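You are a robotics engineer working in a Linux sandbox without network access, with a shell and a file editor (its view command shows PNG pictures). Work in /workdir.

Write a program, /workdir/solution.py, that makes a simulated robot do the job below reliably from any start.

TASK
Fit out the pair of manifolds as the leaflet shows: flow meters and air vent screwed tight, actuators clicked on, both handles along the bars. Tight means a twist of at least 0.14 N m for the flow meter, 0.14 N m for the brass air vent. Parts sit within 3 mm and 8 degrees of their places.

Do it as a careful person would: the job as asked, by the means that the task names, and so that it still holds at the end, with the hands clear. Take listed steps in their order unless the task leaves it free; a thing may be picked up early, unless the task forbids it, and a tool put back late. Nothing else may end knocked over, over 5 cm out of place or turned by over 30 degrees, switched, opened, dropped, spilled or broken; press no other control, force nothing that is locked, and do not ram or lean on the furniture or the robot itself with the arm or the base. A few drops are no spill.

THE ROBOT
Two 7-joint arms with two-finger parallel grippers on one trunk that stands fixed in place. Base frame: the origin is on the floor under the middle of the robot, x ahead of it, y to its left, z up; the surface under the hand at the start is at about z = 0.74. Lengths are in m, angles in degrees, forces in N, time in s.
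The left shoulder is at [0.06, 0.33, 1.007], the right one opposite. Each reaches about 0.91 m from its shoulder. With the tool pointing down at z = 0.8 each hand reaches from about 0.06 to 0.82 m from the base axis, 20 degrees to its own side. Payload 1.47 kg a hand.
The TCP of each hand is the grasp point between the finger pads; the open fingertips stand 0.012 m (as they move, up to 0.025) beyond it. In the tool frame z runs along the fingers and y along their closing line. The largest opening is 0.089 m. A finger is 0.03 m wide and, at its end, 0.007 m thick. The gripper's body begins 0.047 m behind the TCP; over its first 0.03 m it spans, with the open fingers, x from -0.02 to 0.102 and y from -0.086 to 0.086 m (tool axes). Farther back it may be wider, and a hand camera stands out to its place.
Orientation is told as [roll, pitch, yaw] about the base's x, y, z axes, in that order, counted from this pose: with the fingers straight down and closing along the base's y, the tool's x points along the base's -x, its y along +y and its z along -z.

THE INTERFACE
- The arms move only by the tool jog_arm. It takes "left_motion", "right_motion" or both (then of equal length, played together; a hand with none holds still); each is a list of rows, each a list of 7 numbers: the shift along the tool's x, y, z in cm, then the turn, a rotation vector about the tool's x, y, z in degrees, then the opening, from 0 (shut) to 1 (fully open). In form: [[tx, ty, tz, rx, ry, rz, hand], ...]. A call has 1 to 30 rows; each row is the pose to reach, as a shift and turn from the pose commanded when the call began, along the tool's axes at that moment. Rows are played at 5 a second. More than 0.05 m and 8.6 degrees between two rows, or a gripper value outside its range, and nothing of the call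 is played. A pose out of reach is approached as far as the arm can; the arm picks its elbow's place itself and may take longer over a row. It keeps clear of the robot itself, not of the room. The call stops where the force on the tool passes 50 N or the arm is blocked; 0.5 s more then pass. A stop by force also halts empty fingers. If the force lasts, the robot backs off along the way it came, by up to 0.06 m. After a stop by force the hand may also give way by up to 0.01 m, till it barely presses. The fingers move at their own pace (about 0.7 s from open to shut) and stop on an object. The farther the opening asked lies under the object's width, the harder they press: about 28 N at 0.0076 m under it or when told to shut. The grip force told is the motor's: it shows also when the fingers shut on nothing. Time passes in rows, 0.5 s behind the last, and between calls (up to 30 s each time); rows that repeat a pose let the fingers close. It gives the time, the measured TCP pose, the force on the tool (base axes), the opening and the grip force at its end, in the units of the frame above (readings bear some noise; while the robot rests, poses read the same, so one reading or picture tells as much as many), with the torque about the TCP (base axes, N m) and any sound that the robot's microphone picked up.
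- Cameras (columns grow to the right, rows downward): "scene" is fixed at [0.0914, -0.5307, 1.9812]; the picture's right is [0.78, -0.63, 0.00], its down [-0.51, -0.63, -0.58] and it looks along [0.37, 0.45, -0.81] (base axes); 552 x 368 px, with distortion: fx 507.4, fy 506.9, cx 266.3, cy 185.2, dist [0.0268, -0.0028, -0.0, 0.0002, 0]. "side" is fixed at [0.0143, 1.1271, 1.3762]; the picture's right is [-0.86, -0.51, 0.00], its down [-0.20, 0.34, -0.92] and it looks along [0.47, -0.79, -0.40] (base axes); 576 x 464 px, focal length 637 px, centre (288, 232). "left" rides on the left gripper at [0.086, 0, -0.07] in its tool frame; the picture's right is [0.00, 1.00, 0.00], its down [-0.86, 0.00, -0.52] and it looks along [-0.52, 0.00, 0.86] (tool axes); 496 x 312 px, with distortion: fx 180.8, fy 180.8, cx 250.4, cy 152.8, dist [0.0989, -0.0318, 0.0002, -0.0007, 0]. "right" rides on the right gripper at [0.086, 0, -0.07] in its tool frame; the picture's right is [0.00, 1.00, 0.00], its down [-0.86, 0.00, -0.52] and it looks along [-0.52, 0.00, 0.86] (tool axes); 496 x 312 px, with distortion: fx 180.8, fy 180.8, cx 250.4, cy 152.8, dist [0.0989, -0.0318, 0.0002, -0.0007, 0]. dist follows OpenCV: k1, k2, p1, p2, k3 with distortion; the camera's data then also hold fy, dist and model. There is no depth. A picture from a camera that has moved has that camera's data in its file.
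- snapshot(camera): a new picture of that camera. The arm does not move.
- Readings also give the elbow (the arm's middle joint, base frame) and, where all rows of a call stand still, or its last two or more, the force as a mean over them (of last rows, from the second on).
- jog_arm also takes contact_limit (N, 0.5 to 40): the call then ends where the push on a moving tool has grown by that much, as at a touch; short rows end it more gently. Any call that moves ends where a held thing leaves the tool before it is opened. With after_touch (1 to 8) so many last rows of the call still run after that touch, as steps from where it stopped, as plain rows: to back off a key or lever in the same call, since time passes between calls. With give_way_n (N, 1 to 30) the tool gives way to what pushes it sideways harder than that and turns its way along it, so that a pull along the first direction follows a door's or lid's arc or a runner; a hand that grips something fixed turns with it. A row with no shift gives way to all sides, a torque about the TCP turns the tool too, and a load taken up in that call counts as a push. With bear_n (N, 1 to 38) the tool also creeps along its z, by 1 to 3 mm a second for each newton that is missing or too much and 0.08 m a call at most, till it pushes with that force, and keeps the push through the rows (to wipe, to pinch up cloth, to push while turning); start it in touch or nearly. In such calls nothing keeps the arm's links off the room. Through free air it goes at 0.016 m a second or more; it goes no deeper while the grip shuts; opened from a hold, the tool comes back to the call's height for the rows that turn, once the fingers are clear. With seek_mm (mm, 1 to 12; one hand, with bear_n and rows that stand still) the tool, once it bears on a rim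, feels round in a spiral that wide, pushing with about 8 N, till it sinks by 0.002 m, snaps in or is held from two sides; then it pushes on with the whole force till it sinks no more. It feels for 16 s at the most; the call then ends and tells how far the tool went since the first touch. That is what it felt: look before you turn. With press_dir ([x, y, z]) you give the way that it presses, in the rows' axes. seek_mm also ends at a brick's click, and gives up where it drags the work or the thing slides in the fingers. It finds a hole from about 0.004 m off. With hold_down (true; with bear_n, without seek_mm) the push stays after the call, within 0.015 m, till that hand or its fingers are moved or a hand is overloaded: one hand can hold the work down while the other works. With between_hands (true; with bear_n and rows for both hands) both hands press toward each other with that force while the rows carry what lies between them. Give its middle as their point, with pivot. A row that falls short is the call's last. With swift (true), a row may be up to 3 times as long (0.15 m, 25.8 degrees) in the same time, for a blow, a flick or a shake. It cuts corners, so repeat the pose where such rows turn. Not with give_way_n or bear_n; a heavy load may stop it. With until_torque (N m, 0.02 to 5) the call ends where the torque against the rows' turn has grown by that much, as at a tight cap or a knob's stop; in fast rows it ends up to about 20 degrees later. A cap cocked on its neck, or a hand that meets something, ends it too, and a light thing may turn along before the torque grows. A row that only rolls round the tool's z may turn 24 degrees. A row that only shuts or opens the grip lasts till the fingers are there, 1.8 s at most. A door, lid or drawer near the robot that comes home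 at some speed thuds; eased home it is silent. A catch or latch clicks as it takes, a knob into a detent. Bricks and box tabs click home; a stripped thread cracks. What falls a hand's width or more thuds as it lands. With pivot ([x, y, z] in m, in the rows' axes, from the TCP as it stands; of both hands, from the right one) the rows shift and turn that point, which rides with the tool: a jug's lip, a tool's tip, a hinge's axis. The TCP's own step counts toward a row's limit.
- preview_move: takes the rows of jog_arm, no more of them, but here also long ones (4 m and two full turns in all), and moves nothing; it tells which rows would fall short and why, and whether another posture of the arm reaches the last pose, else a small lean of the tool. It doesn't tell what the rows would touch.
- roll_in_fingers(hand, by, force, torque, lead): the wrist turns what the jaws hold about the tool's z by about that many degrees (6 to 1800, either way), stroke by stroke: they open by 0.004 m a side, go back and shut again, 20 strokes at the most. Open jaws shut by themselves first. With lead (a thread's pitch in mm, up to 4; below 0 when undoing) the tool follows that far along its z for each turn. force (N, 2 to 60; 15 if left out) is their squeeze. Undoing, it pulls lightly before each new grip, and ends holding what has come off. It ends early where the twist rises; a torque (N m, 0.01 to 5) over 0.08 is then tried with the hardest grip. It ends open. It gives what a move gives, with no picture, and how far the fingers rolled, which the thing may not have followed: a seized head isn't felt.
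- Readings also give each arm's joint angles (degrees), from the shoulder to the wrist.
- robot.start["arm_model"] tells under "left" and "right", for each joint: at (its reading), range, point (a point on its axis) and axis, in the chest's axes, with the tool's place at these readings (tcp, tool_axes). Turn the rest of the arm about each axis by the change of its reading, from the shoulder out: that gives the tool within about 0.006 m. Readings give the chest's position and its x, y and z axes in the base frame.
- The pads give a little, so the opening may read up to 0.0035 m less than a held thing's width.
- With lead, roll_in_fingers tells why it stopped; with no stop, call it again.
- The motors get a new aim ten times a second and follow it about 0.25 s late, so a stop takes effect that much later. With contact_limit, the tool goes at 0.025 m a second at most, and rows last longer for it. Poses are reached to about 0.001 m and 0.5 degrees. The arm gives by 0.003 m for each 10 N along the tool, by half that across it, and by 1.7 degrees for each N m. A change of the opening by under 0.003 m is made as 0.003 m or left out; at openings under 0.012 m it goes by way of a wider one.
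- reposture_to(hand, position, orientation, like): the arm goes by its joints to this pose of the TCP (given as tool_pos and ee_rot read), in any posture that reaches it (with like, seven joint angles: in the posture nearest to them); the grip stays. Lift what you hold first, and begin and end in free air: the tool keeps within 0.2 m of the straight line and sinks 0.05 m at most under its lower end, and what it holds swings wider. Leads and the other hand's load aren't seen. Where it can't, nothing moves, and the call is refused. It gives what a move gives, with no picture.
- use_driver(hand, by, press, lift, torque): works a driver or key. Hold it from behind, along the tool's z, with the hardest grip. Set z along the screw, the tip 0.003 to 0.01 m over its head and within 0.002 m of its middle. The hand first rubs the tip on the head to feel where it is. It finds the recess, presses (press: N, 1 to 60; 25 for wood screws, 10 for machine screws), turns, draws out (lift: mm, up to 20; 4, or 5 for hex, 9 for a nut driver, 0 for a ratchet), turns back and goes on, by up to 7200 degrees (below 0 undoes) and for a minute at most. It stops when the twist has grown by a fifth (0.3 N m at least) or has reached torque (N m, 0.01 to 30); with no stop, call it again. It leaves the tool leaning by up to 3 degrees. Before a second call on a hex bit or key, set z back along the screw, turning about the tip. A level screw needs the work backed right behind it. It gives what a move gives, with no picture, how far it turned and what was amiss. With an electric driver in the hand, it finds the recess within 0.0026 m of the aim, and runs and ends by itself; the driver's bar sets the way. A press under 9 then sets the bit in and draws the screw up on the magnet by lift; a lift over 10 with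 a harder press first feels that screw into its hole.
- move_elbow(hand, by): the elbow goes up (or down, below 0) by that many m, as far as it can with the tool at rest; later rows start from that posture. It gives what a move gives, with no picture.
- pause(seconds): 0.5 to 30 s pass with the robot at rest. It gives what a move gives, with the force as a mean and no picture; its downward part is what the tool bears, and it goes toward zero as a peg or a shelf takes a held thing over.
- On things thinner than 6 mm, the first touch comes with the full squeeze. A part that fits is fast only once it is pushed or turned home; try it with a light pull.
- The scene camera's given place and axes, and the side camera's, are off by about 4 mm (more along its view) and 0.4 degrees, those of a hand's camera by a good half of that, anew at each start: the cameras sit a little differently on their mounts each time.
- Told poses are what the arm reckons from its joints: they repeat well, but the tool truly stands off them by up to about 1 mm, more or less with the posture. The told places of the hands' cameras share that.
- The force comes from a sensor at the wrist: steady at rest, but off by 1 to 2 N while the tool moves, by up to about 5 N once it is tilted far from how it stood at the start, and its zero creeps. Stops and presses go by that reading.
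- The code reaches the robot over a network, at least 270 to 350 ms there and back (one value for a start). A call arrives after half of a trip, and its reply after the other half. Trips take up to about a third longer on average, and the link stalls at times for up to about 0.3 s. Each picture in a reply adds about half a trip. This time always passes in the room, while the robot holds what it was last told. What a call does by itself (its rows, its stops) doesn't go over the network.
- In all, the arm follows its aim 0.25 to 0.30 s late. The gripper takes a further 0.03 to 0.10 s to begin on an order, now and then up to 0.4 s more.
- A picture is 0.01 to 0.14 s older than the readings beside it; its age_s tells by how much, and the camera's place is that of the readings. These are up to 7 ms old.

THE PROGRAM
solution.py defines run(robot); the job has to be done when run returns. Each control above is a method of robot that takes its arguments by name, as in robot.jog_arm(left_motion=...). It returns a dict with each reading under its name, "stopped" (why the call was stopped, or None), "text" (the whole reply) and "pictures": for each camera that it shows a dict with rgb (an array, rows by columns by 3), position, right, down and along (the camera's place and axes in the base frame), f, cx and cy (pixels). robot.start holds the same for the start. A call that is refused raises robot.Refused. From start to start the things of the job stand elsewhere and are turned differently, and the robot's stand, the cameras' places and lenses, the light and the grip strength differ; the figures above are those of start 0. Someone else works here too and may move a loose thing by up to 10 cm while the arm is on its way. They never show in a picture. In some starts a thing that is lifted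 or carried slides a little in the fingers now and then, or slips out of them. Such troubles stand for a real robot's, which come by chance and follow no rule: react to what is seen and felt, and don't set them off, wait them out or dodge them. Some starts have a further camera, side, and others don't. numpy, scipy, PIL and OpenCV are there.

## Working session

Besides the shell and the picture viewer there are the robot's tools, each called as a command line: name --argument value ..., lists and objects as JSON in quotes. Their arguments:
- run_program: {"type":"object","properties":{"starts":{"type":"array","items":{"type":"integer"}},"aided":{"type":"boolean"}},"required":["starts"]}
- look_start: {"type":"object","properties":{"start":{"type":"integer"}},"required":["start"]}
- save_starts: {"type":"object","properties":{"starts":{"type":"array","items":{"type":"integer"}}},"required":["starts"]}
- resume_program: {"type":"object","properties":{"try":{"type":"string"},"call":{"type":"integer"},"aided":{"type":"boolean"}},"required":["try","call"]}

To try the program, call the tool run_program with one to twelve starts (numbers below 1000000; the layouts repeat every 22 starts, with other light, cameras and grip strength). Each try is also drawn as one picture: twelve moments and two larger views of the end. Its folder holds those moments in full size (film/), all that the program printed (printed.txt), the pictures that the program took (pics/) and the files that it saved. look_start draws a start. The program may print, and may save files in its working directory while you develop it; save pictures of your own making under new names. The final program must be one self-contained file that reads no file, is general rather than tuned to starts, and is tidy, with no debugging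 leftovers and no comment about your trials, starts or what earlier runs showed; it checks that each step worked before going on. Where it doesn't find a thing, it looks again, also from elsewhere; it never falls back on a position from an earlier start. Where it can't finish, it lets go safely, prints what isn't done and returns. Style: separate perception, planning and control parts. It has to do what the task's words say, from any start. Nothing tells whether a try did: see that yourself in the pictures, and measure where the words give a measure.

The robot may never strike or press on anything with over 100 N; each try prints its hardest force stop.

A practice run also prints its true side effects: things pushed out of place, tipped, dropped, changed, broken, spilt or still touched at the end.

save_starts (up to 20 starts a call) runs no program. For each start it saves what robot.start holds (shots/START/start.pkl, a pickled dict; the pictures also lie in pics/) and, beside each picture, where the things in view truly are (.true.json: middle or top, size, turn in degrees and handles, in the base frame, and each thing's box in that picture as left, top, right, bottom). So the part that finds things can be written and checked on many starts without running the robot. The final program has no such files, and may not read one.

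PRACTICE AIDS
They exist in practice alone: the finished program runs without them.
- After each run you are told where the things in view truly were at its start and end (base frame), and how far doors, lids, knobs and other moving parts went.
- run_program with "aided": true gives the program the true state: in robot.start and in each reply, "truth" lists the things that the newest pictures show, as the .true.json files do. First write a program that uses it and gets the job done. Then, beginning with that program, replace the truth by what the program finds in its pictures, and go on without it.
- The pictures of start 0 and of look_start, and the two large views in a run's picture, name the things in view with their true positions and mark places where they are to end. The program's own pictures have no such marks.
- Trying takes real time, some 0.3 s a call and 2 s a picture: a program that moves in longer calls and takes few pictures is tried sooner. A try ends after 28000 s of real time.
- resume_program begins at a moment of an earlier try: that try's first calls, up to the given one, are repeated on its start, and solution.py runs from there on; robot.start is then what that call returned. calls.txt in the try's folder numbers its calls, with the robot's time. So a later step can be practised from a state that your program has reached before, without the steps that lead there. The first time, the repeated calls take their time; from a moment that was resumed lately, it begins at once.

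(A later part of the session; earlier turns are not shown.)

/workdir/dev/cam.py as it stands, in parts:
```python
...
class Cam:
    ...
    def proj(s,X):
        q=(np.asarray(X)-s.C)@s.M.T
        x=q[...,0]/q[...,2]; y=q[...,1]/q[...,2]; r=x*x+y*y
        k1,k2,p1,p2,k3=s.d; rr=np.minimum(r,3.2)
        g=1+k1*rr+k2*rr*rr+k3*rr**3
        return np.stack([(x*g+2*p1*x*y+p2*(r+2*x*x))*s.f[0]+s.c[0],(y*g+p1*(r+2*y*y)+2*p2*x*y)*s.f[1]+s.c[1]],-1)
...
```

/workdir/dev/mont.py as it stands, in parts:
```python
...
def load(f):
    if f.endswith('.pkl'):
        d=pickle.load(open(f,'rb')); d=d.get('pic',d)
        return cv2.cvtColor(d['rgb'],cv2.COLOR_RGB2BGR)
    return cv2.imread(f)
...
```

```bash
mkdir -p /workdir/dev/src; cd /workdir; cat > dev/src/00_head.py <<'E'
"""Fit out a pair of heating manifolds as their leaflet shows.

The file has five parts: shapes (what the things look like), perception,
planning, control and the job itself. Lengths are in metres and angles in
degrees unless a name says otherwise.
"""
from dataclasses import dataclass, field, replace

import cv2
import numpy as np
from scipy.optimize import least_squares, minimize
from scipy.spatial.transform import Rotation

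MM = 0.001
TABLE_Z = 0.74
UP = np.array([0.0, 0.0, 1.0])
TOOL_DOWN = np.diag([-1.0, 1.0, -1.0])


def turn(axis, degrees):
    """Rotation matrix about a coordinate axis."""
    return Rotation.from_euler(axis, degrees, degrees=True).as_matrix()


def wrap(degrees, period=360.0):
    """The equivalent angle that lies nearest to zero."""
    return (degrees + period / 2) % period - period / 2


def bearing(vector):
    """Direction of a vector seen from above."""
    return float(np.degrees(np.arctan2(vector[1], vector[0])))


@dataclass(frozen=True)
class Pose:
    """A rigid placement: an origin and a matrix whose columns are the axes."""
    at: np.ndarray
    axes: np.ndarray = field(default_factory=lambda: np.eye(3))

    @staticmethod
    def upright(x, y, z, yaw=0.0):
        return Pose(np.array([x, y, z], float), turn("z", yaw))

    def apply(self, points):
        return np.asarray(points) @ self.axes.T + self.at

    def local(self, points):
        return (np.asarray(points) - self.at) @ self.axes

    def __matmul__(self, other):
        return Pose(self.apply(other.at), self.axes @ other.axes)

    def inverse(self):
        return Pose(-self.at @ self.axes, self.axes.T)

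    def moved(self, shift):
        return Pose(self.at + np.asarray(shift), self.axes)

    def spun(self, rotation, about):
        """This pose after a rotation about a point, both in the outer frame."""
        return Pose(about + rotation @ (self.at - about), rotation @ self.axes)

    @property
    def yaw(self):
        return bearing(self.axes[:, 0])

    @property
    def tilt(self):
        return float(np.degrees(np.arccos(np.clip(self.axes[2, 2], -1, 1))))

E
cat > dev/src/10_solids.py <<'E'

# ======================================================================
# Shapes
# ======================================================================

def slab_span(origin, direction, low, high):
    """Ray parameters between which one coordinate lies from low to high."""
    direction = np.where(np.abs(direction) < 1e-12, 1e-12, direction)
    a, b = (low - origin) / direction, (high - origin) / direction
    return np.minimum(a, b), np.maximum(a, b)


def circle_span(origin, directions, radius):
    """Ray parameters between which rays are within radius of the z axis."""
    a = (directions[:, :2] ** 2).sum(1) + 1e-18
    b = directions[:, :2] @ origin[:2]
    disc = b * b - a * (origin[:2] @ origin[:2] - radius ** 2)
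    root = np.sqrt(np.maximum(disc, 0))
    return (np.where(disc > 0, (-b - root) / a, np.inf),
            np.where(disc > 0, (-b + root) / a, -np.inf))


class Tube:
    """A cylinder along z, possibly bored. Sizes are given in millimetres.

    edges names the outlines that are crisp enough to measure by: t for the
    top rim, b for the bottom rim, s for the sides and i for the bore's rim.
    """

    def __init__(self, radius, z0, z1, colour, edges="", bore=0.0, at=(0, 0)):
        self.radius, self.z0, self.z1, self.bore = radius * MM, z0 * MM, z1 * MM, bore * MM
        self.colour, self.edges = colour, edges
        self.pose = Pose(np.array([at[0], at[1], 0.0]) * MM)

    def first_hit(self, origin, directions, shrink=0.0):
        origin = origin - self.pose.at
        near, far = slab_span(origin[2], directions[:, 2], self.z0 + shrink, self.z1 - shrink)
        enter, leave = circle_span(origin, directions, self.radius - shrink)
        near, far = np.maximum(near, enter), np.minimum(far, leave)
        if self.bore:
            enter, leave = circle_span(origin, directions, self.bore + shrink)
            near = np.where((enter <= near) & (near < leave), leave, near)
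        return np.where((near < far) & (far > 0), near, np.inf)

    def distance(self, points):
        points = points - self.pose.at
        out = np.hypot(points[..., 0], points[..., 1]) - self.radius
        up = np.abs(points[..., 2] - (self.z0 + self.z1) / 2) - (self.z1 - self.z0) / 2
        return np.hypot(np.maximum(out, 0), np.maximum(up, 0)) + np.minimum(np.maximum(out, up), 0)

    def outline(self, eye, step):
        """Points on the measurable outlines and the outlines' directions there."""
        points, tangents = [np.zeros((0, 3))], [np.zeros((0, 3))]
        for key, radius, z in (("t", self.radius, self.z1), ("b", self.radius, self.z0),
                               ("i", self.bore, self.z1)):
            if key in self.edges:
                angle = np.linspace(0, 2 * np.pi, max(8, int(2 * np.pi * radius / step)), endpoint=False)
                cos, sin = np.cos(angle), np.sin(angle)
                points.append(np.c_[radius * cos, radius * sin, np.full_like(cos, z)])
                tangents.append(np.c_[-sin, cos, 0 * cos])
        eye = eye - self.pose.at
        away = np.hypot(eye[0], eye[1])
        if "s" in self.edges and away > self.radius * 1.2:
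            z = np.arange(self.z0 + step / 2, self.z1, step)
            for side in (-1, 1):
                angle = np.arctan2(eye[1], eye[0]) + side * np.arccos(self.radius / away)
                limb = self.radius * np.array([np.cos(angle), np.sin(angle)])
                points.append(np.c_[np.tile(limb, (len(z), 1)), z])
                tangents.append(np.tile(UP, (len(z), 1)))
        return np.vstack(points) + self.pose.at, np.vstack(tangents)


class Box:
    """A box between limits given in millimetres, pitched about its middle.

    edges is t to measure by the top face's outline and a for all edges.
    """

    def __init__(self, xs, ys, zs, colour, edges="", pitch=0.0):
        limits = np.sort(np.array([xs, ys, zs], float), axis=1) * MM
        self.half = (limits[:, 1] - limits[:, 0]) / 2
        self.pose = Pose(limits.mean(1), turn("y", pitch))
        self.colour, self.edges = colour, edges

    def first_hit(self, origin, directions, shrink=0.0):
        half = self.half - shrink
        near, far = slab_span(self.pose.local(origin), directions @ self.pose.axes, -half, half)
        near, far = near.max(1), far.min(1)
        return np.where((near < far) & (far > 0), near, np.inf)

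    def distance(self, points):
        out = np.abs(self.pose.local(points)) - self.half
        return np.linalg.norm(np.maximum(out, 0), axis=-1) + np.minimum(out.max(-1), 0)

    def outline(self, eye, step):
        points, tangents = [np.zeros((0, 3))], [np.zeros((0, 3))]
        for axis in range(3 if self.edges else 0):
            count = max(1, int(2 * self.half[axis] / step))
            run = ((np.arange(count) + 0.5) / count * 2 - 1) * self.half[axis]
            for signs in ((-1, -1), (-1, 1), (1, -1), (1, 1)):
                corner = np.insert(np.array(signs, float), axis, 0) * self.half
                if self.edges == "a" or corner[2] > 0:
                    points.append(corner + np.outer(run, np.eye(3)[axis]))
                    tangents.append(np.tile(np.eye(3)[axis], (count, 1)))
        return self.pose.apply(np.vstack(points)), np.vstack(tangents) @ self.pose.axes.T

    def surface(self, step):
        """Points that cover the faces."""
        runs = [np.linspace(-h, h, max(2, int(np.ceil(2 * h / step)) + 1)) for h in self.half]
        grid = np.stack(np.meshgrid(*runs, indexing="ij"), -1).reshape(-1, 3)
        return self.pose.apply(grid[(np.abs(grid) >= self.half - 1e-9).any(1)])


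@dataclass(frozen=True)
class Body:
    """Solids at a pose."""
    solids: list
    pose: Pose

    def hits(self, eye, directions, shrink=0.0):
        """For each solid and ray, the ray parameter of the first hit."""
        eye, directions = self.pose.local(eye), directions @ self.pose.axes
        return np.array([solid.first_hit(eye, directions, shrink) for solid in self.solids])

    def hides(self, eye, points):
        return (self.hits(eye, points - eye, 0.3 * MM) < 1).any(0)

    def distance(self, points):
        points = self.pose.local(points)
        return np.min([solid.distance(points) for solid in self.solids], axis=0)

    def outline(self, eye, step):
        """Unhidden outline points and their directions, in the body's frame."""
        parts = [solid.outline(self.pose.local(eye), step) for solid in self.solids if solid.edges]
        points, tangents = (np.vstack(column) for column in zip(*parts))
        seen = ~self.hides(eye, self.pose.apply(points))
        return points[seen], tangents[seen]

E
cat > dev/src/20_view.py <<'E'

# ======================================================================
# Perception
# ======================================================================

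class View:
    """One picture of a hand's camera, with the pose of that hand.

    mount corrects the camera's told place: a shift along its own axes, then
    a rotation vector in degrees.
    """

    def __init__(self, picture, tool, opening, mount=np.zeros(6)):
        self.image = picture["rgb"].astype(np.float32)
        u, _, vt = np.linalg.svd(np.array([picture[k] for k in ("right", "down", "along")], float).T)
        self.told = Pose(np.array(picture["position"], float), u @ vt)
        self.focal = np.array([picture["f"], picture.get("fy", picture["f"])])
        self.centre = np.array([picture["cx"], picture["cy"]])
        self.lens = np.array(picture.get("dist", np.zeros(5)), float)
        self.tool, self.opening, self.mount = tool, opening, mount
        self.hand = Body(hand_solids(opening, 1.0), tool)

    def camera(self, mount=None):
        mount = self.mount if mount is None else mount
        return self.told @ Pose(mount[:3], Rotation.from_rotvec(mount[3:], degrees=True).as_matrix())

    @property
    def eye(self):
        return self.camera().at

    def project(self, points, mount=None):
        local = self.camera(mount).local(points)
        depth = np.maximum(local[..., 2], 1e-4)
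        x, y = local[..., 0] / depth, local[..., 1] / depth
        k1, k2, p1, p2, k3 = self.lens
        r2 = np.minimum(x * x + y * y, 2.8)
        gain = 1 + r2 * (k1 + r2 * (k2 + r2 * k3))
        warped = np.stack([x * gain + 2 * p1 * x * y + p2 * (r2 + 2 * x * x),
                           y * gain + p1 * (r2 + 2 * y * y) + 2 * p2 * x * y], -1)
        return warped * self.focal + self.centre

    def rays(self, pixels):
        matrix = np.array([[self.focal[0], 0, self.centre[0]], [0, self.focal[1], self.centre[1]], [0, 0, 1]])
        flat = cv2.undistortPointsIter(np.array(pixels, float).reshape(-1, 1, 2), matrix, self.lens,
                                       None, None, (3, 20, 1e-6)).reshape(-1, 2)
        return np.c_[flat, np.ones(len(flat))] @ self.camera().axes.T

    def on_level(self, pixels, z):
        """Where the pixels' rays meet the level z."""
        rays = self.rays(pixels)
        return self.eye + rays * ((z - self.eye[2]) / np.minimum(rays[:, 2:], -1e-6))

    def inside(self, pixels, margin=2):
        rows, columns = self.image.shape[:2]
        return ((pixels >= margin) & (pixels <= np.array([columns, rows]) - 1 - margin)).all(-1)

    def sees(self, points, others=()):
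        """Which points lie in the picture, hidden by neither the hand nor the other bodies."""
        seen = self.inside(self.project(points))
        for body in (self.hand, *others):
            seen &= ~body.hides(self.eye, points)
        return seen

    def pixel_size(self, point):
        return float(np.linalg.norm(point - self.eye) / self.focal[0])


def sample(image, pixels):
    """Interpolated values of an image at an array of pixels."""
    flat = pixels.reshape(-1, 2).astype(np.float32)
    padded = np.vstack([flat, np.zeros((-len(flat) % 256, 2), np.float32)]).reshape(-1, 256, 2)
    values = cv2.remap(image, padded[..., 0], padded[..., 1], cv2.INTER_CUBIC, borderMode=cv2.BORDER_REPLICATE)
    return values.reshape(-1, *image.shape[2:])[:len(flat)].reshape(*pixels.shape[:-1], *image.shape[2:])


@dataclass
class Edges:
    """Outline points of a body and where a picture shows an edge across each."""
    view: View
    points: np.ndarray
    normals: np.ndarray
    found: np.ndarray
    weights: np.ndarray

    def misses(self, pose, mount=None):
        """Distances in pixels between the outline at this pose and the edges."""
        return ((self.view.project(pose.apply(self.points), mount) - self.found) * self.normals).sum(1)


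CONTRAST = np.array([[0.33, 0.5, 0.17], [0.9, -0.9, 0.0], [0.45, 0.45, -0.9]], np.float32).T


def find_edges(view, body, reach, others=()):
    """Look for the strongest edge within reach pixels of each visible outline point."""
    step = max(1.2 * MM, 2.5 * view.pixel_size(body.pose.at))
    points, tangents = body.outline(view.eye, step)
    seen = view.sees(body.pose.apply(points), others)
    points, tangents = points[seen], tangents[seen]
    pixels = view.project(body.pose.apply(points))
    along = view.project(body.pose.apply(points + 1e-4 * tangents)) - pixels
    along /= np.linalg.norm(along, axis=1, keepdims=True) + 1e-12
    normals = along[:, ::-1] * [1, -1]
    if not len(points):
        return Edges(view, points, normals, pixels, np.zeros(0))
    offsets = np.arange(-reach - 0.75, reach + 0.76, 0.25)
    line = pixels[:, None] + offsets[:, None] * normals[:, None]
    profile = np.mean([sample(view.image, line + shift * along[:, None]) for shift in (-0.8, 0, 0.8)], 0) @ CONTRAST
    slope = np.linalg.norm(profile[:, 4:] - profile[:, :-4], axis=2)
    offsets = offsets[2:-2]
    peaks = np.where((slope[:, 1:-1] >= slope[:, :-2]) & (slope[:, 1:-1] >= slope[:, 2:]), slope[:, 1:-1], 0)
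    best = (peaks * np.exp(-0.5 * (offsets[1:-1] / reach) ** 2)).argmax(1)
    row = np.arange(len(best))
    before, top, after = (slope[row, best + k] for k in range(3))
    offset = offsets[best + 1] + 0.125 * np.clip((after - before) / (2 * top - before - after + 1e-6), -1, 1)
    weights = np.clip((peaks[row, best] - 3) / 12, 0, 1)
    return Edges(view, points, normals, pixels + offset[:, None] * normals, weights)


def soften(misses, scale=0.5):
    """Residuals whose squares grow only slowly for outliers."""
    return np.sign(misses) * np.sqrt(np.log1p((misses / scale) ** 2))

E
cat > /tmp/geo.py <<'E'
import sys,pickle
src=''.join(open('dev/src/'+f).read() for f in ('00_head.py','10_solids.py','20_view.py'))
exec(src)
def tip_reach(w): return 0.012+np.sqrt(0.055**2-(w/2-0.0089)**2)-0.04204
def hand_solids(w,pad=0):
    h=w/2/MM; t=tip_reach(w)/MM; S=[]
    for s in (-1,1):
        S+=[Box((-16-pad,16+pad),(s*(h-pad),s*(h+8+pad)),(t-45,t+pad),'dark'),Box((-16-pad,16+pad),(s*(h-pad),s*(h+14+pad)),(t-48,t-8+pad),'dark'),
            Box((-17-pad,17+pad),(s*(h),s*(h+24+pad)),(t-70,t-38+pad),'dark'),Box((-17,17),(s*10,s*(h/2+50)),(-90,t-56),'dark')]
    return S+[Box((-28,28),(-52,52),(-150,-47),'white')]
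def LV(f,h):
    d=pickle.load(open(f,'rb')); r=d['read']
    T=Pose(np.array(r[h+'_tool_pos']),Rotation.from_euler('xyz',r[h+'_ee_rot'],degrees=True).as_matrix()@TOOL_DOWN)
    return View(d['pic'],T,r[h+'_opening'])
G=dict(pz=106,pr=13.5,pb=8.2,kr=9.5,kb=4,kzF=106,kzR=81,sz=89,sr=11,pinz=93,pinr=2,stF=117,stR=92,sy=160,scx=82,scy1=194,scy2=-226,scz=15,scr=3.7,pitch=60,half=50,ky=-150,vy=-210,sw=4)
def model(g):
    S=[]; H=g['half']
    for y in [g['pitch']*k for k in (1.5,.5,-.5,-1.5)]:
        S+=[Tube(g['pr'],92,g['pz'],'brass','ts',at=(H,y)),Tube(g['pb'],100,g['pz']-1.0,'x','t',at=(H,y))]
        S+=[Tube(g['sr'],80,g['sz'],'brass','t',at=(-H,y)),Tube(g['pinr'],g['sz'],g['pinz'],'steel','t',at=(-H,y))]
    S+=[Tube(g['pr'],92,g['pz'],'brass','ts',at=(H,g['vy'])),Tube(g['pb'],100,g['pz']-1.0,'x','t',at=(H,g['vy']))]
    S+=[Tube(g['kr'],g['kzF']-14,g['kzF'],'brass','tsi',g['kb'],at=(H,g['ky'])),Tube(g['kr'],g['kzR']-14,g['kzR'],'brass','tsi',g['kb'],at=(-H,g['ky']))]
    for x,z in ((H,g['stF']),(-H,g['stR'])): S+=[Box((x-g['sw'],x+g['sw']),(g['sy']-g['sw'],g['sy']+g['sw']),(z-10,z),'brass','a')]
    for x in (-1,1):
        for y in (g['scy1'],g['scy2']): S+=[Tube(g['scr'],12,g['scz'],'steel','t',at=(x*g['scx'],y))]
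    S+=[Box((H-16,H+16),(-228,186),(60,92),'steel'),Box((-H-16,-H+16),(-168,186),(35,67),'steel')]
    return S
def draw(v,bodies,sc=3,E=None):
    im=cv2.resize((255*(v.image/255)**0.75).astype(np.uint8)[...,::-1],None,fx=sc,fy=sc,interpolation=cv2.INTER_CUBIC)
    for b in bodies:
        p,_=b.outline(v.eye,max(0.001,2*v.pixel_size(b.pose.at))); p=b.pose.apply(p); p=p[v.sees(p,[o for o in bodies if o is not b])]
        for q in (v.project(p)+0.5)*sc-0.5: cv2.circle(im,(int(round(q[0])),int(round(q[1]))),1,(0,255,0),-1)
    return im
if __name__=='__main__':
    V={'left':[LV(f'runs/006_start0/left_m{k}.pkl','left') for k in range(8)],'right':[LV(f'runs/006_start0/right_m{k}.pkl','right') for k in range(4)]+[LV(f'runs/005_start0/m{k}.pkl','right') for k in range(6)]}
    allv=[(h,v) for h in V for v in V[h]]
    # per-view free camera pose, geometry shared
    keys=[k for k in G if k not in('pz','pitch')]
    P=Pose.upright(0.6575,0.025,0.74,0)
    mounts=[np.zeros(6) for _ in allv]
    for it,reach in enumerate((6,5,4,3,2,2,1.5)):
        for i,(h,v) in enumerate(allv):
            e=find_edges(v,Body(model(G),P),reach)
            f=lambda m:np.r_[soften(e.misses(P,m*[MM,MM,MM,1,1,1]),reach/3)*e.weights,m/[3,3,3,.3,.3,.3]]
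            m=least_squares(f,mounts[i]).x; mounts[i]=m; v.mount=m*[MM,MM,MM,1,1,1]
    for (h,v),m in zip(allv,mounts):
        e=find_edges(v,Body(model(G),P),1.5)
        print(h,np.round(m,2),np.round(v.eye-v.told.at,4),len(e.weights),round(float((e.weights*(abs(e.misses(P))<0.7)).mean()),2))
    cv2.imwrite('v/a.png',np.vstack([draw(V['left'][6],[Body(model(G),P)]),draw(V['right'][5],[Body(model(G),P)])]))
    pickle.dump(mounts,open('/tmp/mounts.pkl','wb'))
E
python3 /tmp/geo.py
```

```text
left [-1.55 -1.74 -0.43 -0.05  0.31  0.19] [0.0022 0.0008 0.0002] 259 0.77
left [-0.99 -2.   -1.92  0.02  0.16  0.07] [0.0029 0.     0.0006] 255 0.61
left [ 3.12 -0.91 -0.25 -0.36  0.16  0.28] [ 0.0032 -0.0002 -0.0003] 213 0.66
left [-3.87 -0.7  -0.13 -0.42  0.18 -0.16] [ 0.0034 -0.002  -0.0003] 230 0.66
left [ 0.18 -0.99 -0.22  0.28  0.03  0.05] [ 0.0009 -0.0005  0.    ] 227 0.63
left [-1.11 -1.67 -0.03 -0.11  0.26  0.06] [ 0.002   0.0003 -0.    ] 238 0.67
left [-0.07 -2.12 -0.86  0.13 -0.13  0.19] [ 0.0022 -0.0007  0.0002] 185 0.64
left [-0.71 -2.94 -0.89 -0.23  0.2   0.2 ] [ 0.0031 -0.0004  0.    ] 143 0.59
right [ 3.62 -3.29 -0.92  0.23 -0.15  0.01] [ 0.0044 -0.0022  0.0005] 263 0.8
right [ 1.79 -1.93  0.14  0.77 -0.21  0.57] [ 0.0021 -0.0011 -0.0011] 266 0.44
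right [-0.64 -5.44 -3.04 -0.17  0.09  0.07] [ 0.0027 -0.0056 -0.0002] 209 0.7
right [ 0.86 -2.66 -0.64 -0.37  0.01  0.09] [-0.0025  0.0011 -0.0008] 243 0.73
right [ 2.64 -4.6  -0.54  0.02 -0.29  0.2 ] [ 0.0051 -0.0009 -0.0012] 225 0.5
right [ 2.19 -3.88 -2.52  0.14  0.12  0.19] [ 0.0048 -0.0006  0.0017] 271 0.74
right [ 2.35 -4.11 -2.11 -0.1   0.19  0.13] [ 0.0049 -0.0003  0.0017] 247 0.72
right [ 1.38 -3.62 -0.12 -0.11  0.42  0.08] [0.0038 0.0006 0.0004] 121 0.66
right [ 2.82 -4.12 -1.27  0.25 -0.07  0.18] [ 0.0051 -0.0007  0.0005] 266 0.68
right [ 3.17 -0.32 -3.15  0.06  0.07  0.06] [ 0.0014 -0.0032  0.0028] 33 0.32
```

View /workdir/v/a.png

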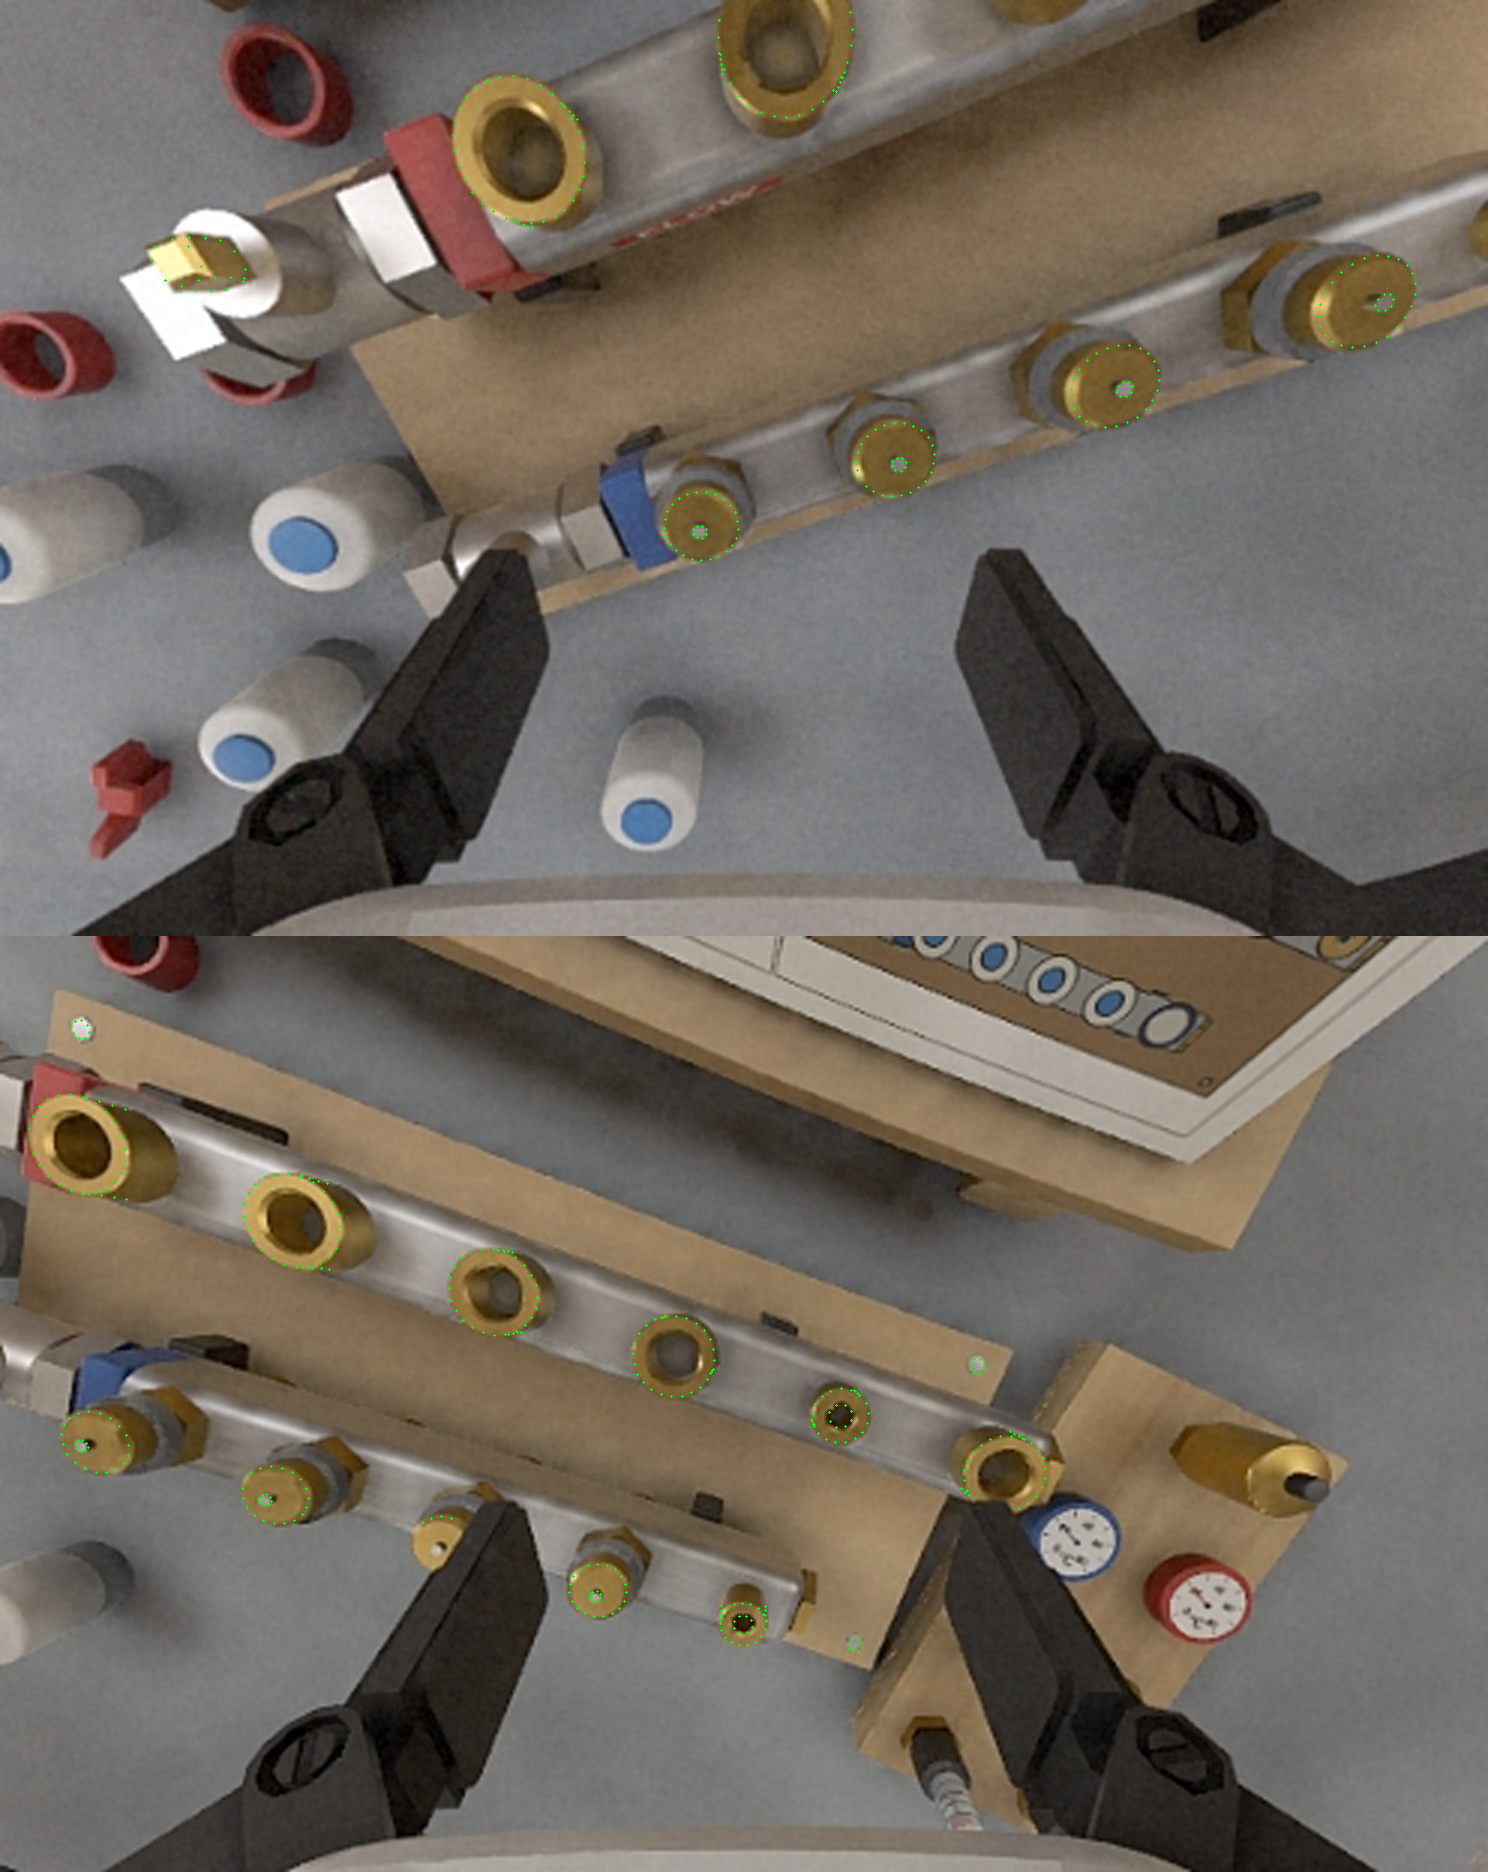

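```bash
cd /workdir; cat > /tmp/geo2.py <<'E'
exec(open('/tmp/geo.py').read().split("if __name__")[0])
G.update(pb=8.2,pbz=105,pbase=92,kbaseF=92,kbaseR=67,sr=11,adr=14.5,adz=79)
def model(g):
    S=[]; H=g['half']
    for y in [g['pitch']*k for k in (1.5,.5,-.5,-1.5)]+[g['vy']]:
        S+=[Tube(g['pr'],g['pbase'],g['pz'],'brass','tsb',9.5,at=(H,y)),Tube(9.6,92,g['pbz'],'x','i',g['pb'],at=(H,y))]
        if y>-100: S+=[Tube(g['sr'],79,g['sz'],'brass','ts',at=(-H,y)),Tube(g['pinr'],g['sz'],g['pinz'],'steel','t',at=(-H,y)),Tube(g['adr'],73,g['adz'],'steel','t',at=(-H,y))]
    S+=[Tube(g['kr'],g['kbaseF'],g['kzF'],'brass','tsib',g['kb'],at=(H,g['ky'])),Tube(g['kr'],g['kbaseR'],g['kzR'],'brass','tsib',g['kb'],at=(-H,g['ky']))]
    for x,z in ((H,g['stF']),(-H,g['stR'])): S+=[Box((x-g['sw'],x+g['sw']),(g['sy']-g['sw'],g['sy']+g['sw']),(z-10,z),'brass','a')]
    for x in (-1,1):
        for y in (g['scy1'],g['scy2']): S+=[Tube(g['scr'],12,g['scz'],'steel','t',at=(x*g['scx'],y))]
    S+=[Box((H-16,H+16),(-228,186),(60,g['pbase']-.5),'steel'),Box((-H-16,-H+16),(-168,186),(35,g['kbaseR']-.5),'steel')]
    return S
V={'left':[LV(f'runs/006_start0/left_m{k}.pkl','left') for k in range(8)],'right':[LV(f'runs/006_start0/right_m{k}.pkl','right') for k in range(4)]+[LV(f'runs/005_start0/m{k}.pkl','right') for k in range(5)]}
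allv=[(h,v) for h in V for v in V[h]]
mounts=pickle.load(open('/tmp/mounts.pkl','rb'))[:len(allv)]
U=np.array([MM,MM,MM,1,1,1]); P=Pose.upright(0.6575,0.025,0.74,0)
keys=[k for k in G if k not in('pz','pitch')]
from scipy.spatial import cKDTree
def allpts(g,eye,step): return np.vstack([s.outline(eye,step)[0] for s in model(g) if s.edges])
for it,reach in enumerate((3,2.5,2,1.5,1.5,1.2,1.2)):
    Js=[];rs=[];nv=len(allv)
    for i,(h,v) in enumerate(allv):
        v.mount=mounts[i]*U
        e=find_edges(v,Body(model(G),P),reach)
        step=max(1.2*MM,2.5*v.pixel_size(P.at)); eye=P.local(v.eye)
        A=allpts(G,eye,step); idx=cKDTree(A).query(e.points)[1]
        r=e.misses(P); J=np.zeros((len(r),6*nv+len(keys)))
        for k in range(6): J[:,6*i+k]=(e.misses(P,(mounts[i]+np.eye(6)[k]*1e-3)*U)-r)/1e-3
        for k,key in enumerate(keys):
            for d in (1e-4,-1e-4):
                B=allpts({**G,key:G[key]+d},eye,step)
                if len(B)==len(A): J[:,6*nv+k]=(replace(e,points=B[idx]).misses(P)-r)/d; break
        w=e.weights/np.sqrt(1+(r/(reach/3))**2)
        Js.append(J*w[:,None]); rs.append(r*w)
    J=np.vstack(Js); r=np.concatenate(rs)
    pri=np.r_[np.tile([.1,.1,.1,1,1,1],nv),np.full(len(keys),0.3)]
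    x=np.r_[np.concatenate(mounts),np.zeros(len(keys))]
    d=np.linalg.solve(J.T@J+np.diag(pri**2),-J.T@r-pri**2*x)*1.3
    mounts=[m+d[6*i:6*i+6] for i,m in enumerate(mounts)]
    for k,key in enumerate(keys): G[key]+=d[6*nv+k]
    print(np.sqrt((r**2).mean()))
print({k:round(float(v),2) for k,v in G.items()})
for (h,v),m in zip(allv,mounts):
    v.mount=m*U; print(h,np.round(m,2),np.round((v.eye-v.told.at)*1000,1))
cv2.imwrite('v/a.png',np.vstack([draw(V['left'][7],[Body(model(G),P)])[:600],draw(V['right'][3],[Body(model(G),P)])[:700]]))
E
time python3 /tmp/geo2.py
```

```text
0.5757363545257379
0.43475244655567075
0.33720055066749133
0.2621115776733086
0.2587008951008445
0.21603113938723412
0.2139125428963183
{'pz': 106.0, 'pr': 13.8, 'pb': 8.67, 'kr': 9.92, 'kb': 4.5, 'kzF': 105.45, 'kzR': 80.44, 'sz': 89.26, 'sr': 11.91, 'pinz': 94.37, 'pinr': 1.86, 'stF': 116.85, 'stR': 91.76, 'sy': 159.96, 'scx': 82.17, 'scy1': 195.55, 'scy2': -224.96, 'scz': 13.8, 'scr': 3.97, 'pitch': 60.0, 'half': 49.97, 'ky': -150.09, 'vy': -210.12, 'sw': 4.51, 'pbz': 104.61, 'pbase': 91.49, 'kbaseF': 91.66, 'kbaseR': 66.62, 'adr': 15.84, 'adz': 77.17}
left [-0.39 -2.33 -1.41 -0.21  0.09  0.15] [ 2.4 -0.5  1.2]
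left [-0.47 -2.2  -2.49 -0.14  0.01  0.07] [ 3.1 -0.6  1. ]
left [ 3.37  0.09 -0.96 -0.13  0.06  0.11] [ 3.3 -0.8  0.9]
left [-3.84  1.42 -0.53  0.04  0.21  0.17] [ 3.9 -0.4  1.2]
left [-0.16 -2.22 -1.09 -0.06  0.06  0.12] [ 2.3 -0.7  0.6]
left [-0.79 -1.42 -0.39  0.01  0.12  0.09] [1.6 0.1 0.4]
left [-0.19 -2.08 -1.73  0.02  0.01  0.15] [ 2.4 -0.7  1.1]
left [-0.54 -2.2  -1.56 -0.13  0.04  0.09] [ 2.6 -0.4  0.9]
right [ 3.99 -5.   -2.06 -0.17 -0.26  0.07] [ 6.2 -2.   1.5]
right [ 3.29 -5.17 -3.06  0.01 -0.21  0.11] [ 6.8 -1.  -0. ]
right [-0.72 -5.19 -2.88 -0.11  0.08  0.13] [ 2.7 -5.3 -0.2]
right [ 1.72 -0.8  -1.78  0.16 -0.18  0.16] [-1.4  1.9  1.1]
right [ 3.13 -5.46 -2.95 -0.14 -0.18  0.07] [ 6.9 -0.9  0.8]
right [ 3.02 -4.77 -2.27 -0.1  -0.14  0.17] [ 5.8 -1.1  1.3]
right [ 3.58 -4.19 -1.98 -0.06 -0.15  0.13] [ 5.5 -1.4  1.5]
right [ 3.16 -3.56 -1.61  0.02 -0.07  0.13] [ 4.6 -1.   1.9]
right [ 3.44 -5.32 -2.08 -0.25 -0.2   0.12] [ 6.5 -0.7  1. ]
real	0m14.043s
user	0m12.872s
sys	0m0.184s
```

View /workdir/v/a.png

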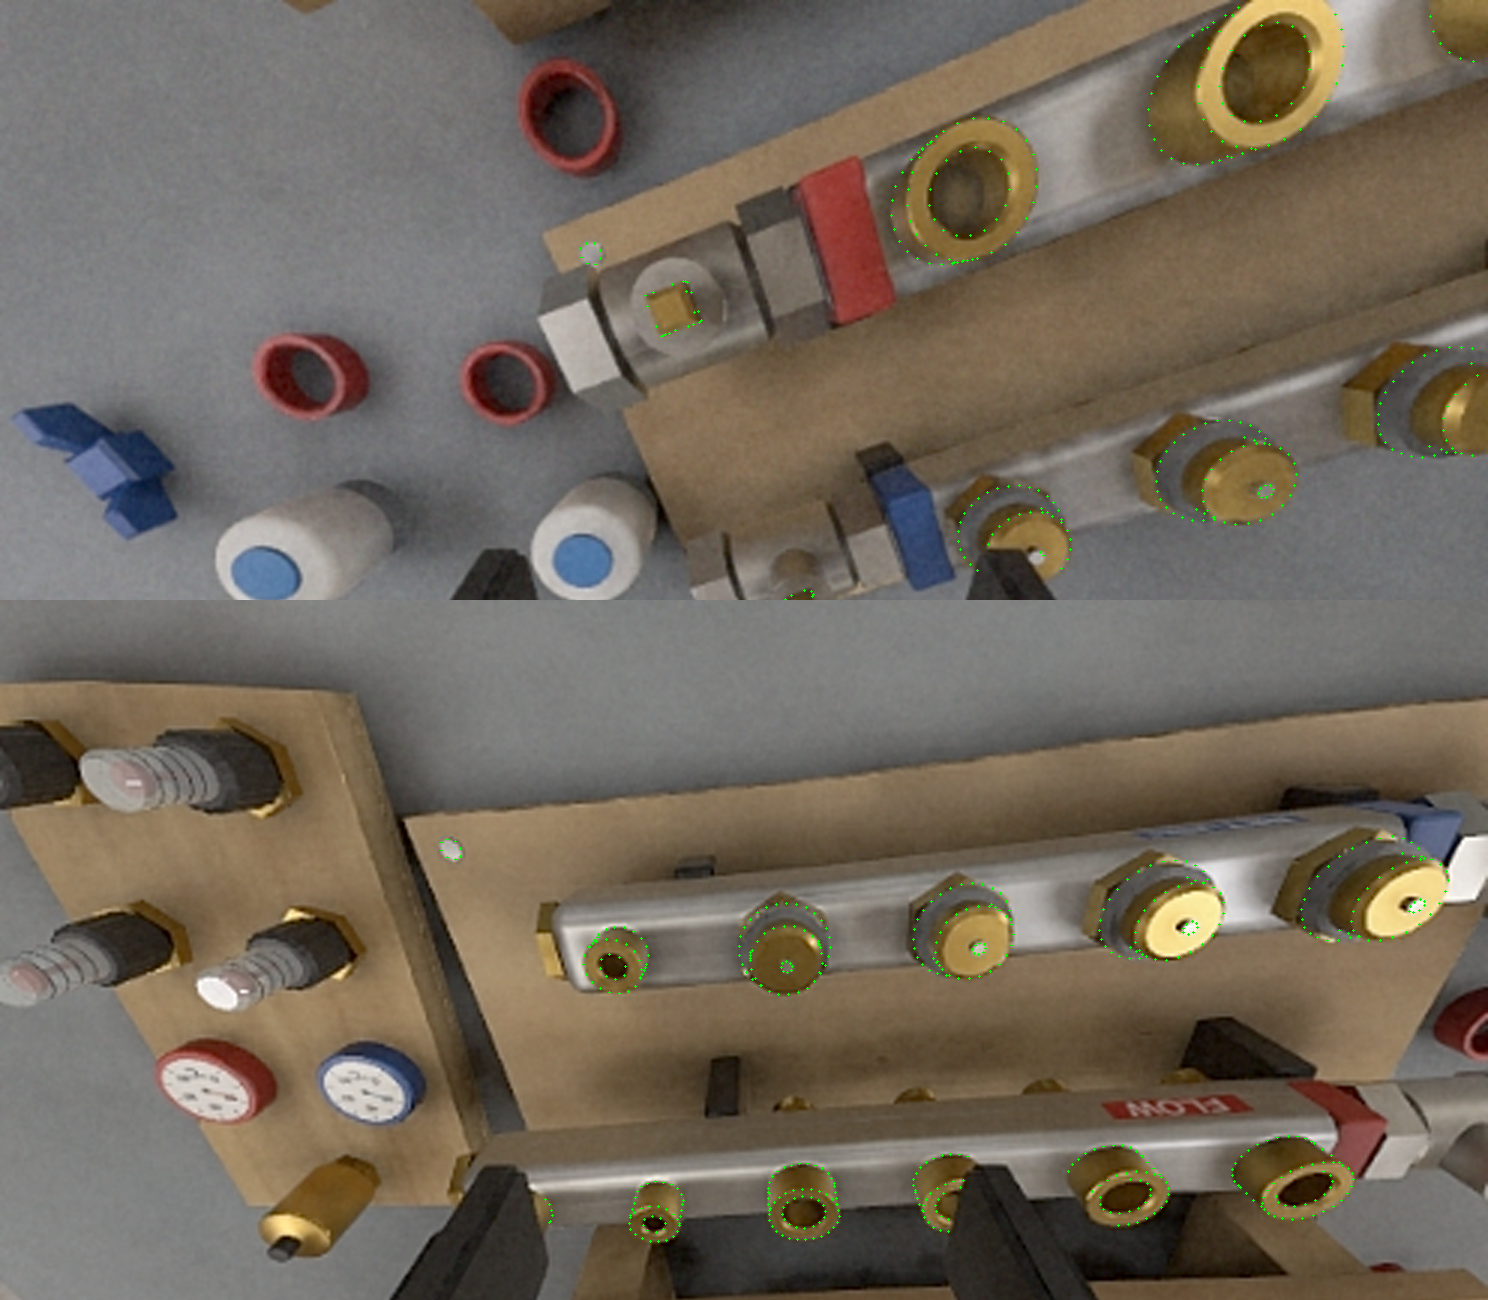

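```bash
cd /workdir; cat > /tmp/t.py <<'E'
import sys; sys.path.insert(0,'dev')
from cam import *
import json
def col(c,X):
    u=np.round(c.proj(np.array(X))).astype(int)
    if not(2<u[0]<493 and 2<u[1]<205): return None
    return c.rgb[u[1]-1:u[1]+2,u[0]-1:u[0]+2].reshape(-1,3).mean(0)
def f(x): return '(%3d %5.2f %5.2f)'%(x[1],np.log((x[0]+8)/(x[1]+8)),np.log((x[2]+8)/(x[1]+8))) if x is not None else '       -         '
for s in range(22):
    st=pickle.load(open(f'shots/{s}/start.pkl','rb')); T=json.load(open(f'shots/{s}/pics/000_scene.true.json'))['things']
    c=Cam(st['pictures']['left']); r=Cam(st['pictures']['right'])
    g=lambda n,dz,d=0:[np.array(t['centre'])+[d,0,dz] for t in T if t['name']==n][0]
    fm=g('flow meter',-0.021); f2=[np.array(t['centre']) for t in T if t['name']=='flow meter'][3]
    w=(fm+f2)/2; w[2]=0.764
    print(s,'tableL',f(col(c,[0.36,c.C[1],0.74])),'tableR',f(col(r,[0.4,r.C[1],0.74])),'redh',f(col(c,g('red butterfly handle',0))),'blueh',f(col(c,g('blue butterfly handle',0))),'disc',f(col(c,g('valve actuator',0.026))),'act',f(col(c,g('valve actuator',0.02,-0.017))),'wood',f(col(r,w)),'palm',f(c.rgb[306:310,230:260].reshape(-1,3).mean(0)))
E
python3 /tmp/t.py
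```

```text
0 tableL ( 94 -0.00  0.02) tableR ( 92  0.00 -0.02) redh ( 84  0.54 -0.02) blueh ( 65 -0.37  0.51) disc ( 87 -0.50  0.40) act (155  0.03 -0.02) wood ( 99  0.21 -0.34) palm (117  0.05 -0.04)
1 tableL (100 -0.03 -0.03) tableR (107 -0.00  0.00) redh ( 46  0.86 -0.06) blueh ( 48 -0.49  0.51) disc ( 91 -0.43  0.36) act (141  0.03 -0.06) wood ( 28  0.09 -0.09) palm (112  0.05 -0.10)
2 tableL (152  0.08 -0.09) tableR ( 91  0.05 -0.07) redh        -          blueh        -          disc (104 -0.31  0.28) act (159  0.08 -0.09) wood (126  0.14 -0.09) palm (120  0.22 -0.37)
3 tableL ( 85 -0.02  0.01) tableR ( 86 -0.04  0.04) redh ( 65  0.69 -0.04) blueh ( 66 -0.35  0.47) disc ( 95 -0.52  0.40) act (172  0.02 -0.03) wood (161  0.01 -0.03) palm (153  0.02 -0.02)
4 tableL ( 83  0.07 -0.08) tableR (100  0.02 -0.07) redh ( 43  0.95 -0.16) blueh ( 62 -0.29  0.38) disc ( 80 -0.35  0.29) act (128  0.10 -0.11) wood ( 99  0.24 -0.42) palm (115  0.10 -0.14)
5 tableL (114 -0.04  0.02) tableR (121 -0.08  0.04) redh ( 83  0.69 -0.03) blueh        -          disc (109 -0.42  0.37) act (193  0.00 -0.02) wood (130  0.14 -0.30) palm (149  0.00 -0.04)
6 tableL ( 88  0.03 -0.04) tableR ( 93 -0.07  0.02) redh ( 53  0.69 -0.08) blueh ( 27 -0.12  0.21) disc ( 90 -0.39  0.31) act (157  0.04 -0.07) wood (115  0.14 -0.31) palm (129  0.06 -0.08)
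7 tableL (115  0.04 -0.03) tableR ( 87 -0.01  0.01) redh ( 14  0.30 -0.08) blueh        -          disc (120 -0.17  0.22) act (161  0.03 -0.02) wood ( 53  0.21 -0.06) palm ( 67  0.10 -0.10)
8 tableL (117  0.07 -0.01) tableR ( 99  0.01 -0.01) redh ( 47  1.04 -0.16) blueh ( 74 -0.25  0.48) disc ( 95 -0.34  0.33) act (186  0.11 -0.06) wood (168  0.08 -0.10) palm (217  0.10 -0.05)
9 tableL (105 -0.02  0.02) tableR (101 -0.04  0.01) redh ( 55  0.80 -0.04) blueh        -          disc (111 -0.43  0.37) act (179  0.01 -0.02) wood (109  0.19 -0.33) palm (117  0.09 -0.12)
10 tableL ( 97 -0.03 -0.00) tableR ( 86 -0.02  0.00) redh ( 62  0.71 -0.04) blueh        -          disc ( 87 -0.43  0.36) act (153  0.00 -0.03) wood ( 98  0.18 -0.30) palm (123  0.01 -0.04)
11 tableL (117 -0.05  0.01) tableR (105 -0.05 -0.00) redh ( 59  0.87 -0.08) blueh        -          disc (117 -0.33  0.29) act (182 -0.02  0.00) wood (108  0.16 -0.32) palm (124  0.01 -0.03)
12 tableL (114 -0.04 -0.00) tableR (144 -0.05 -0.01) redh ( 52  0.77 -0.06) blueh ( 26  0.08 -0.11) disc (100 -0.35  0.28) act (154 -0.03  0.01) wood (142  0.16 -0.34) palm (138  0.02 -0.03)
13 tableL        -          tableR (116 -0.05  0.00) redh ( 91  0.48 -0.02) blueh ( 72 -0.28  0.42) disc (108 -0.51  0.37) act (201  0.03 -0.05) wood (128  0.16 -0.31) palm (143  0.02 -0.09)
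14 tableL (110 -0.05  0.06) tableR ( 99 -0.05  0.04) redh        -          blueh        -          disc (100 -0.32  0.34) act (150 -0.02  0.04) wood (101  0.17 -0.27) palm (101  0.04 -0.02)
15 tableL (137  0.00 -0.02) tableR ( 95 -0.01 -0.02) redh ( 39  1.13 -0.16) blueh ( 66 -0.41  0.53) disc (102 -0.34  0.34) act (206  0.01 -0.02) wood (104  0.20 -0.33) palm (101  0.20 -0.35)
16 tableL        -          tableR (112 -0.02  0.04) redh ( 56  0.73 -0.02) blueh ( 66 -0.49  0.60) disc ( 86 -0.48  0.41) act (152  0.00 -0.02) wood ( 27  0.05 -0.02) palm (137  0.00  0.00)
17 tableL (145 -0.02  0.02) tableR (105 -0.03  0.02) redh ( 45  0.89 -0.08) blueh ( 59 -0.36  0.50) disc (108 -0.24  0.26) act (129 -0.02 -0.02) wood (128  0.10 -0.14) palm (111 -0.01 -0.04)
18 tableL (130 -0.03 -0.02) tableR (106  0.02 -0.06) redh ( 97  0.58 -0.06) blueh ( 96 -0.23  0.36) disc (116 -0.44  0.32) act (156  0.02 -0.08) wood (108  0.24 -0.39) palm (122  0.02 -0.08)
19 tableL ( 92 -0.02  0.04) tableR ( 92 -0.03  0.04) redh ( 66  0.63 -0.01) blueh        -          disc ( 88 -0.42  0.39) act (148  0.03 -0.01) wood ( 86  0.19 -0.33) palm (165  0.02  0.01)
20 tableL (112 -0.06  0.05) tableR (119 -0.05  0.06) redh ( 69  0.66 -0.00) blueh ( 77 -0.30  0.48) disc (102 -0.53  0.43) act (165 -0.01  0.01) wood (123  0.13 -0.19) palm (130 -0.01  0.02)
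21 tableL ( 95 -0.03  0.02) tableR ( 95 -0.05  0.03) redh ( 54  0.79 -0.05) blueh        -          disc ( 77 -0.49  0.40) act (135  0.00 -0.01) wood ( 99  0.17 -0.30) palm ( 84  0.07 -0.14)
```

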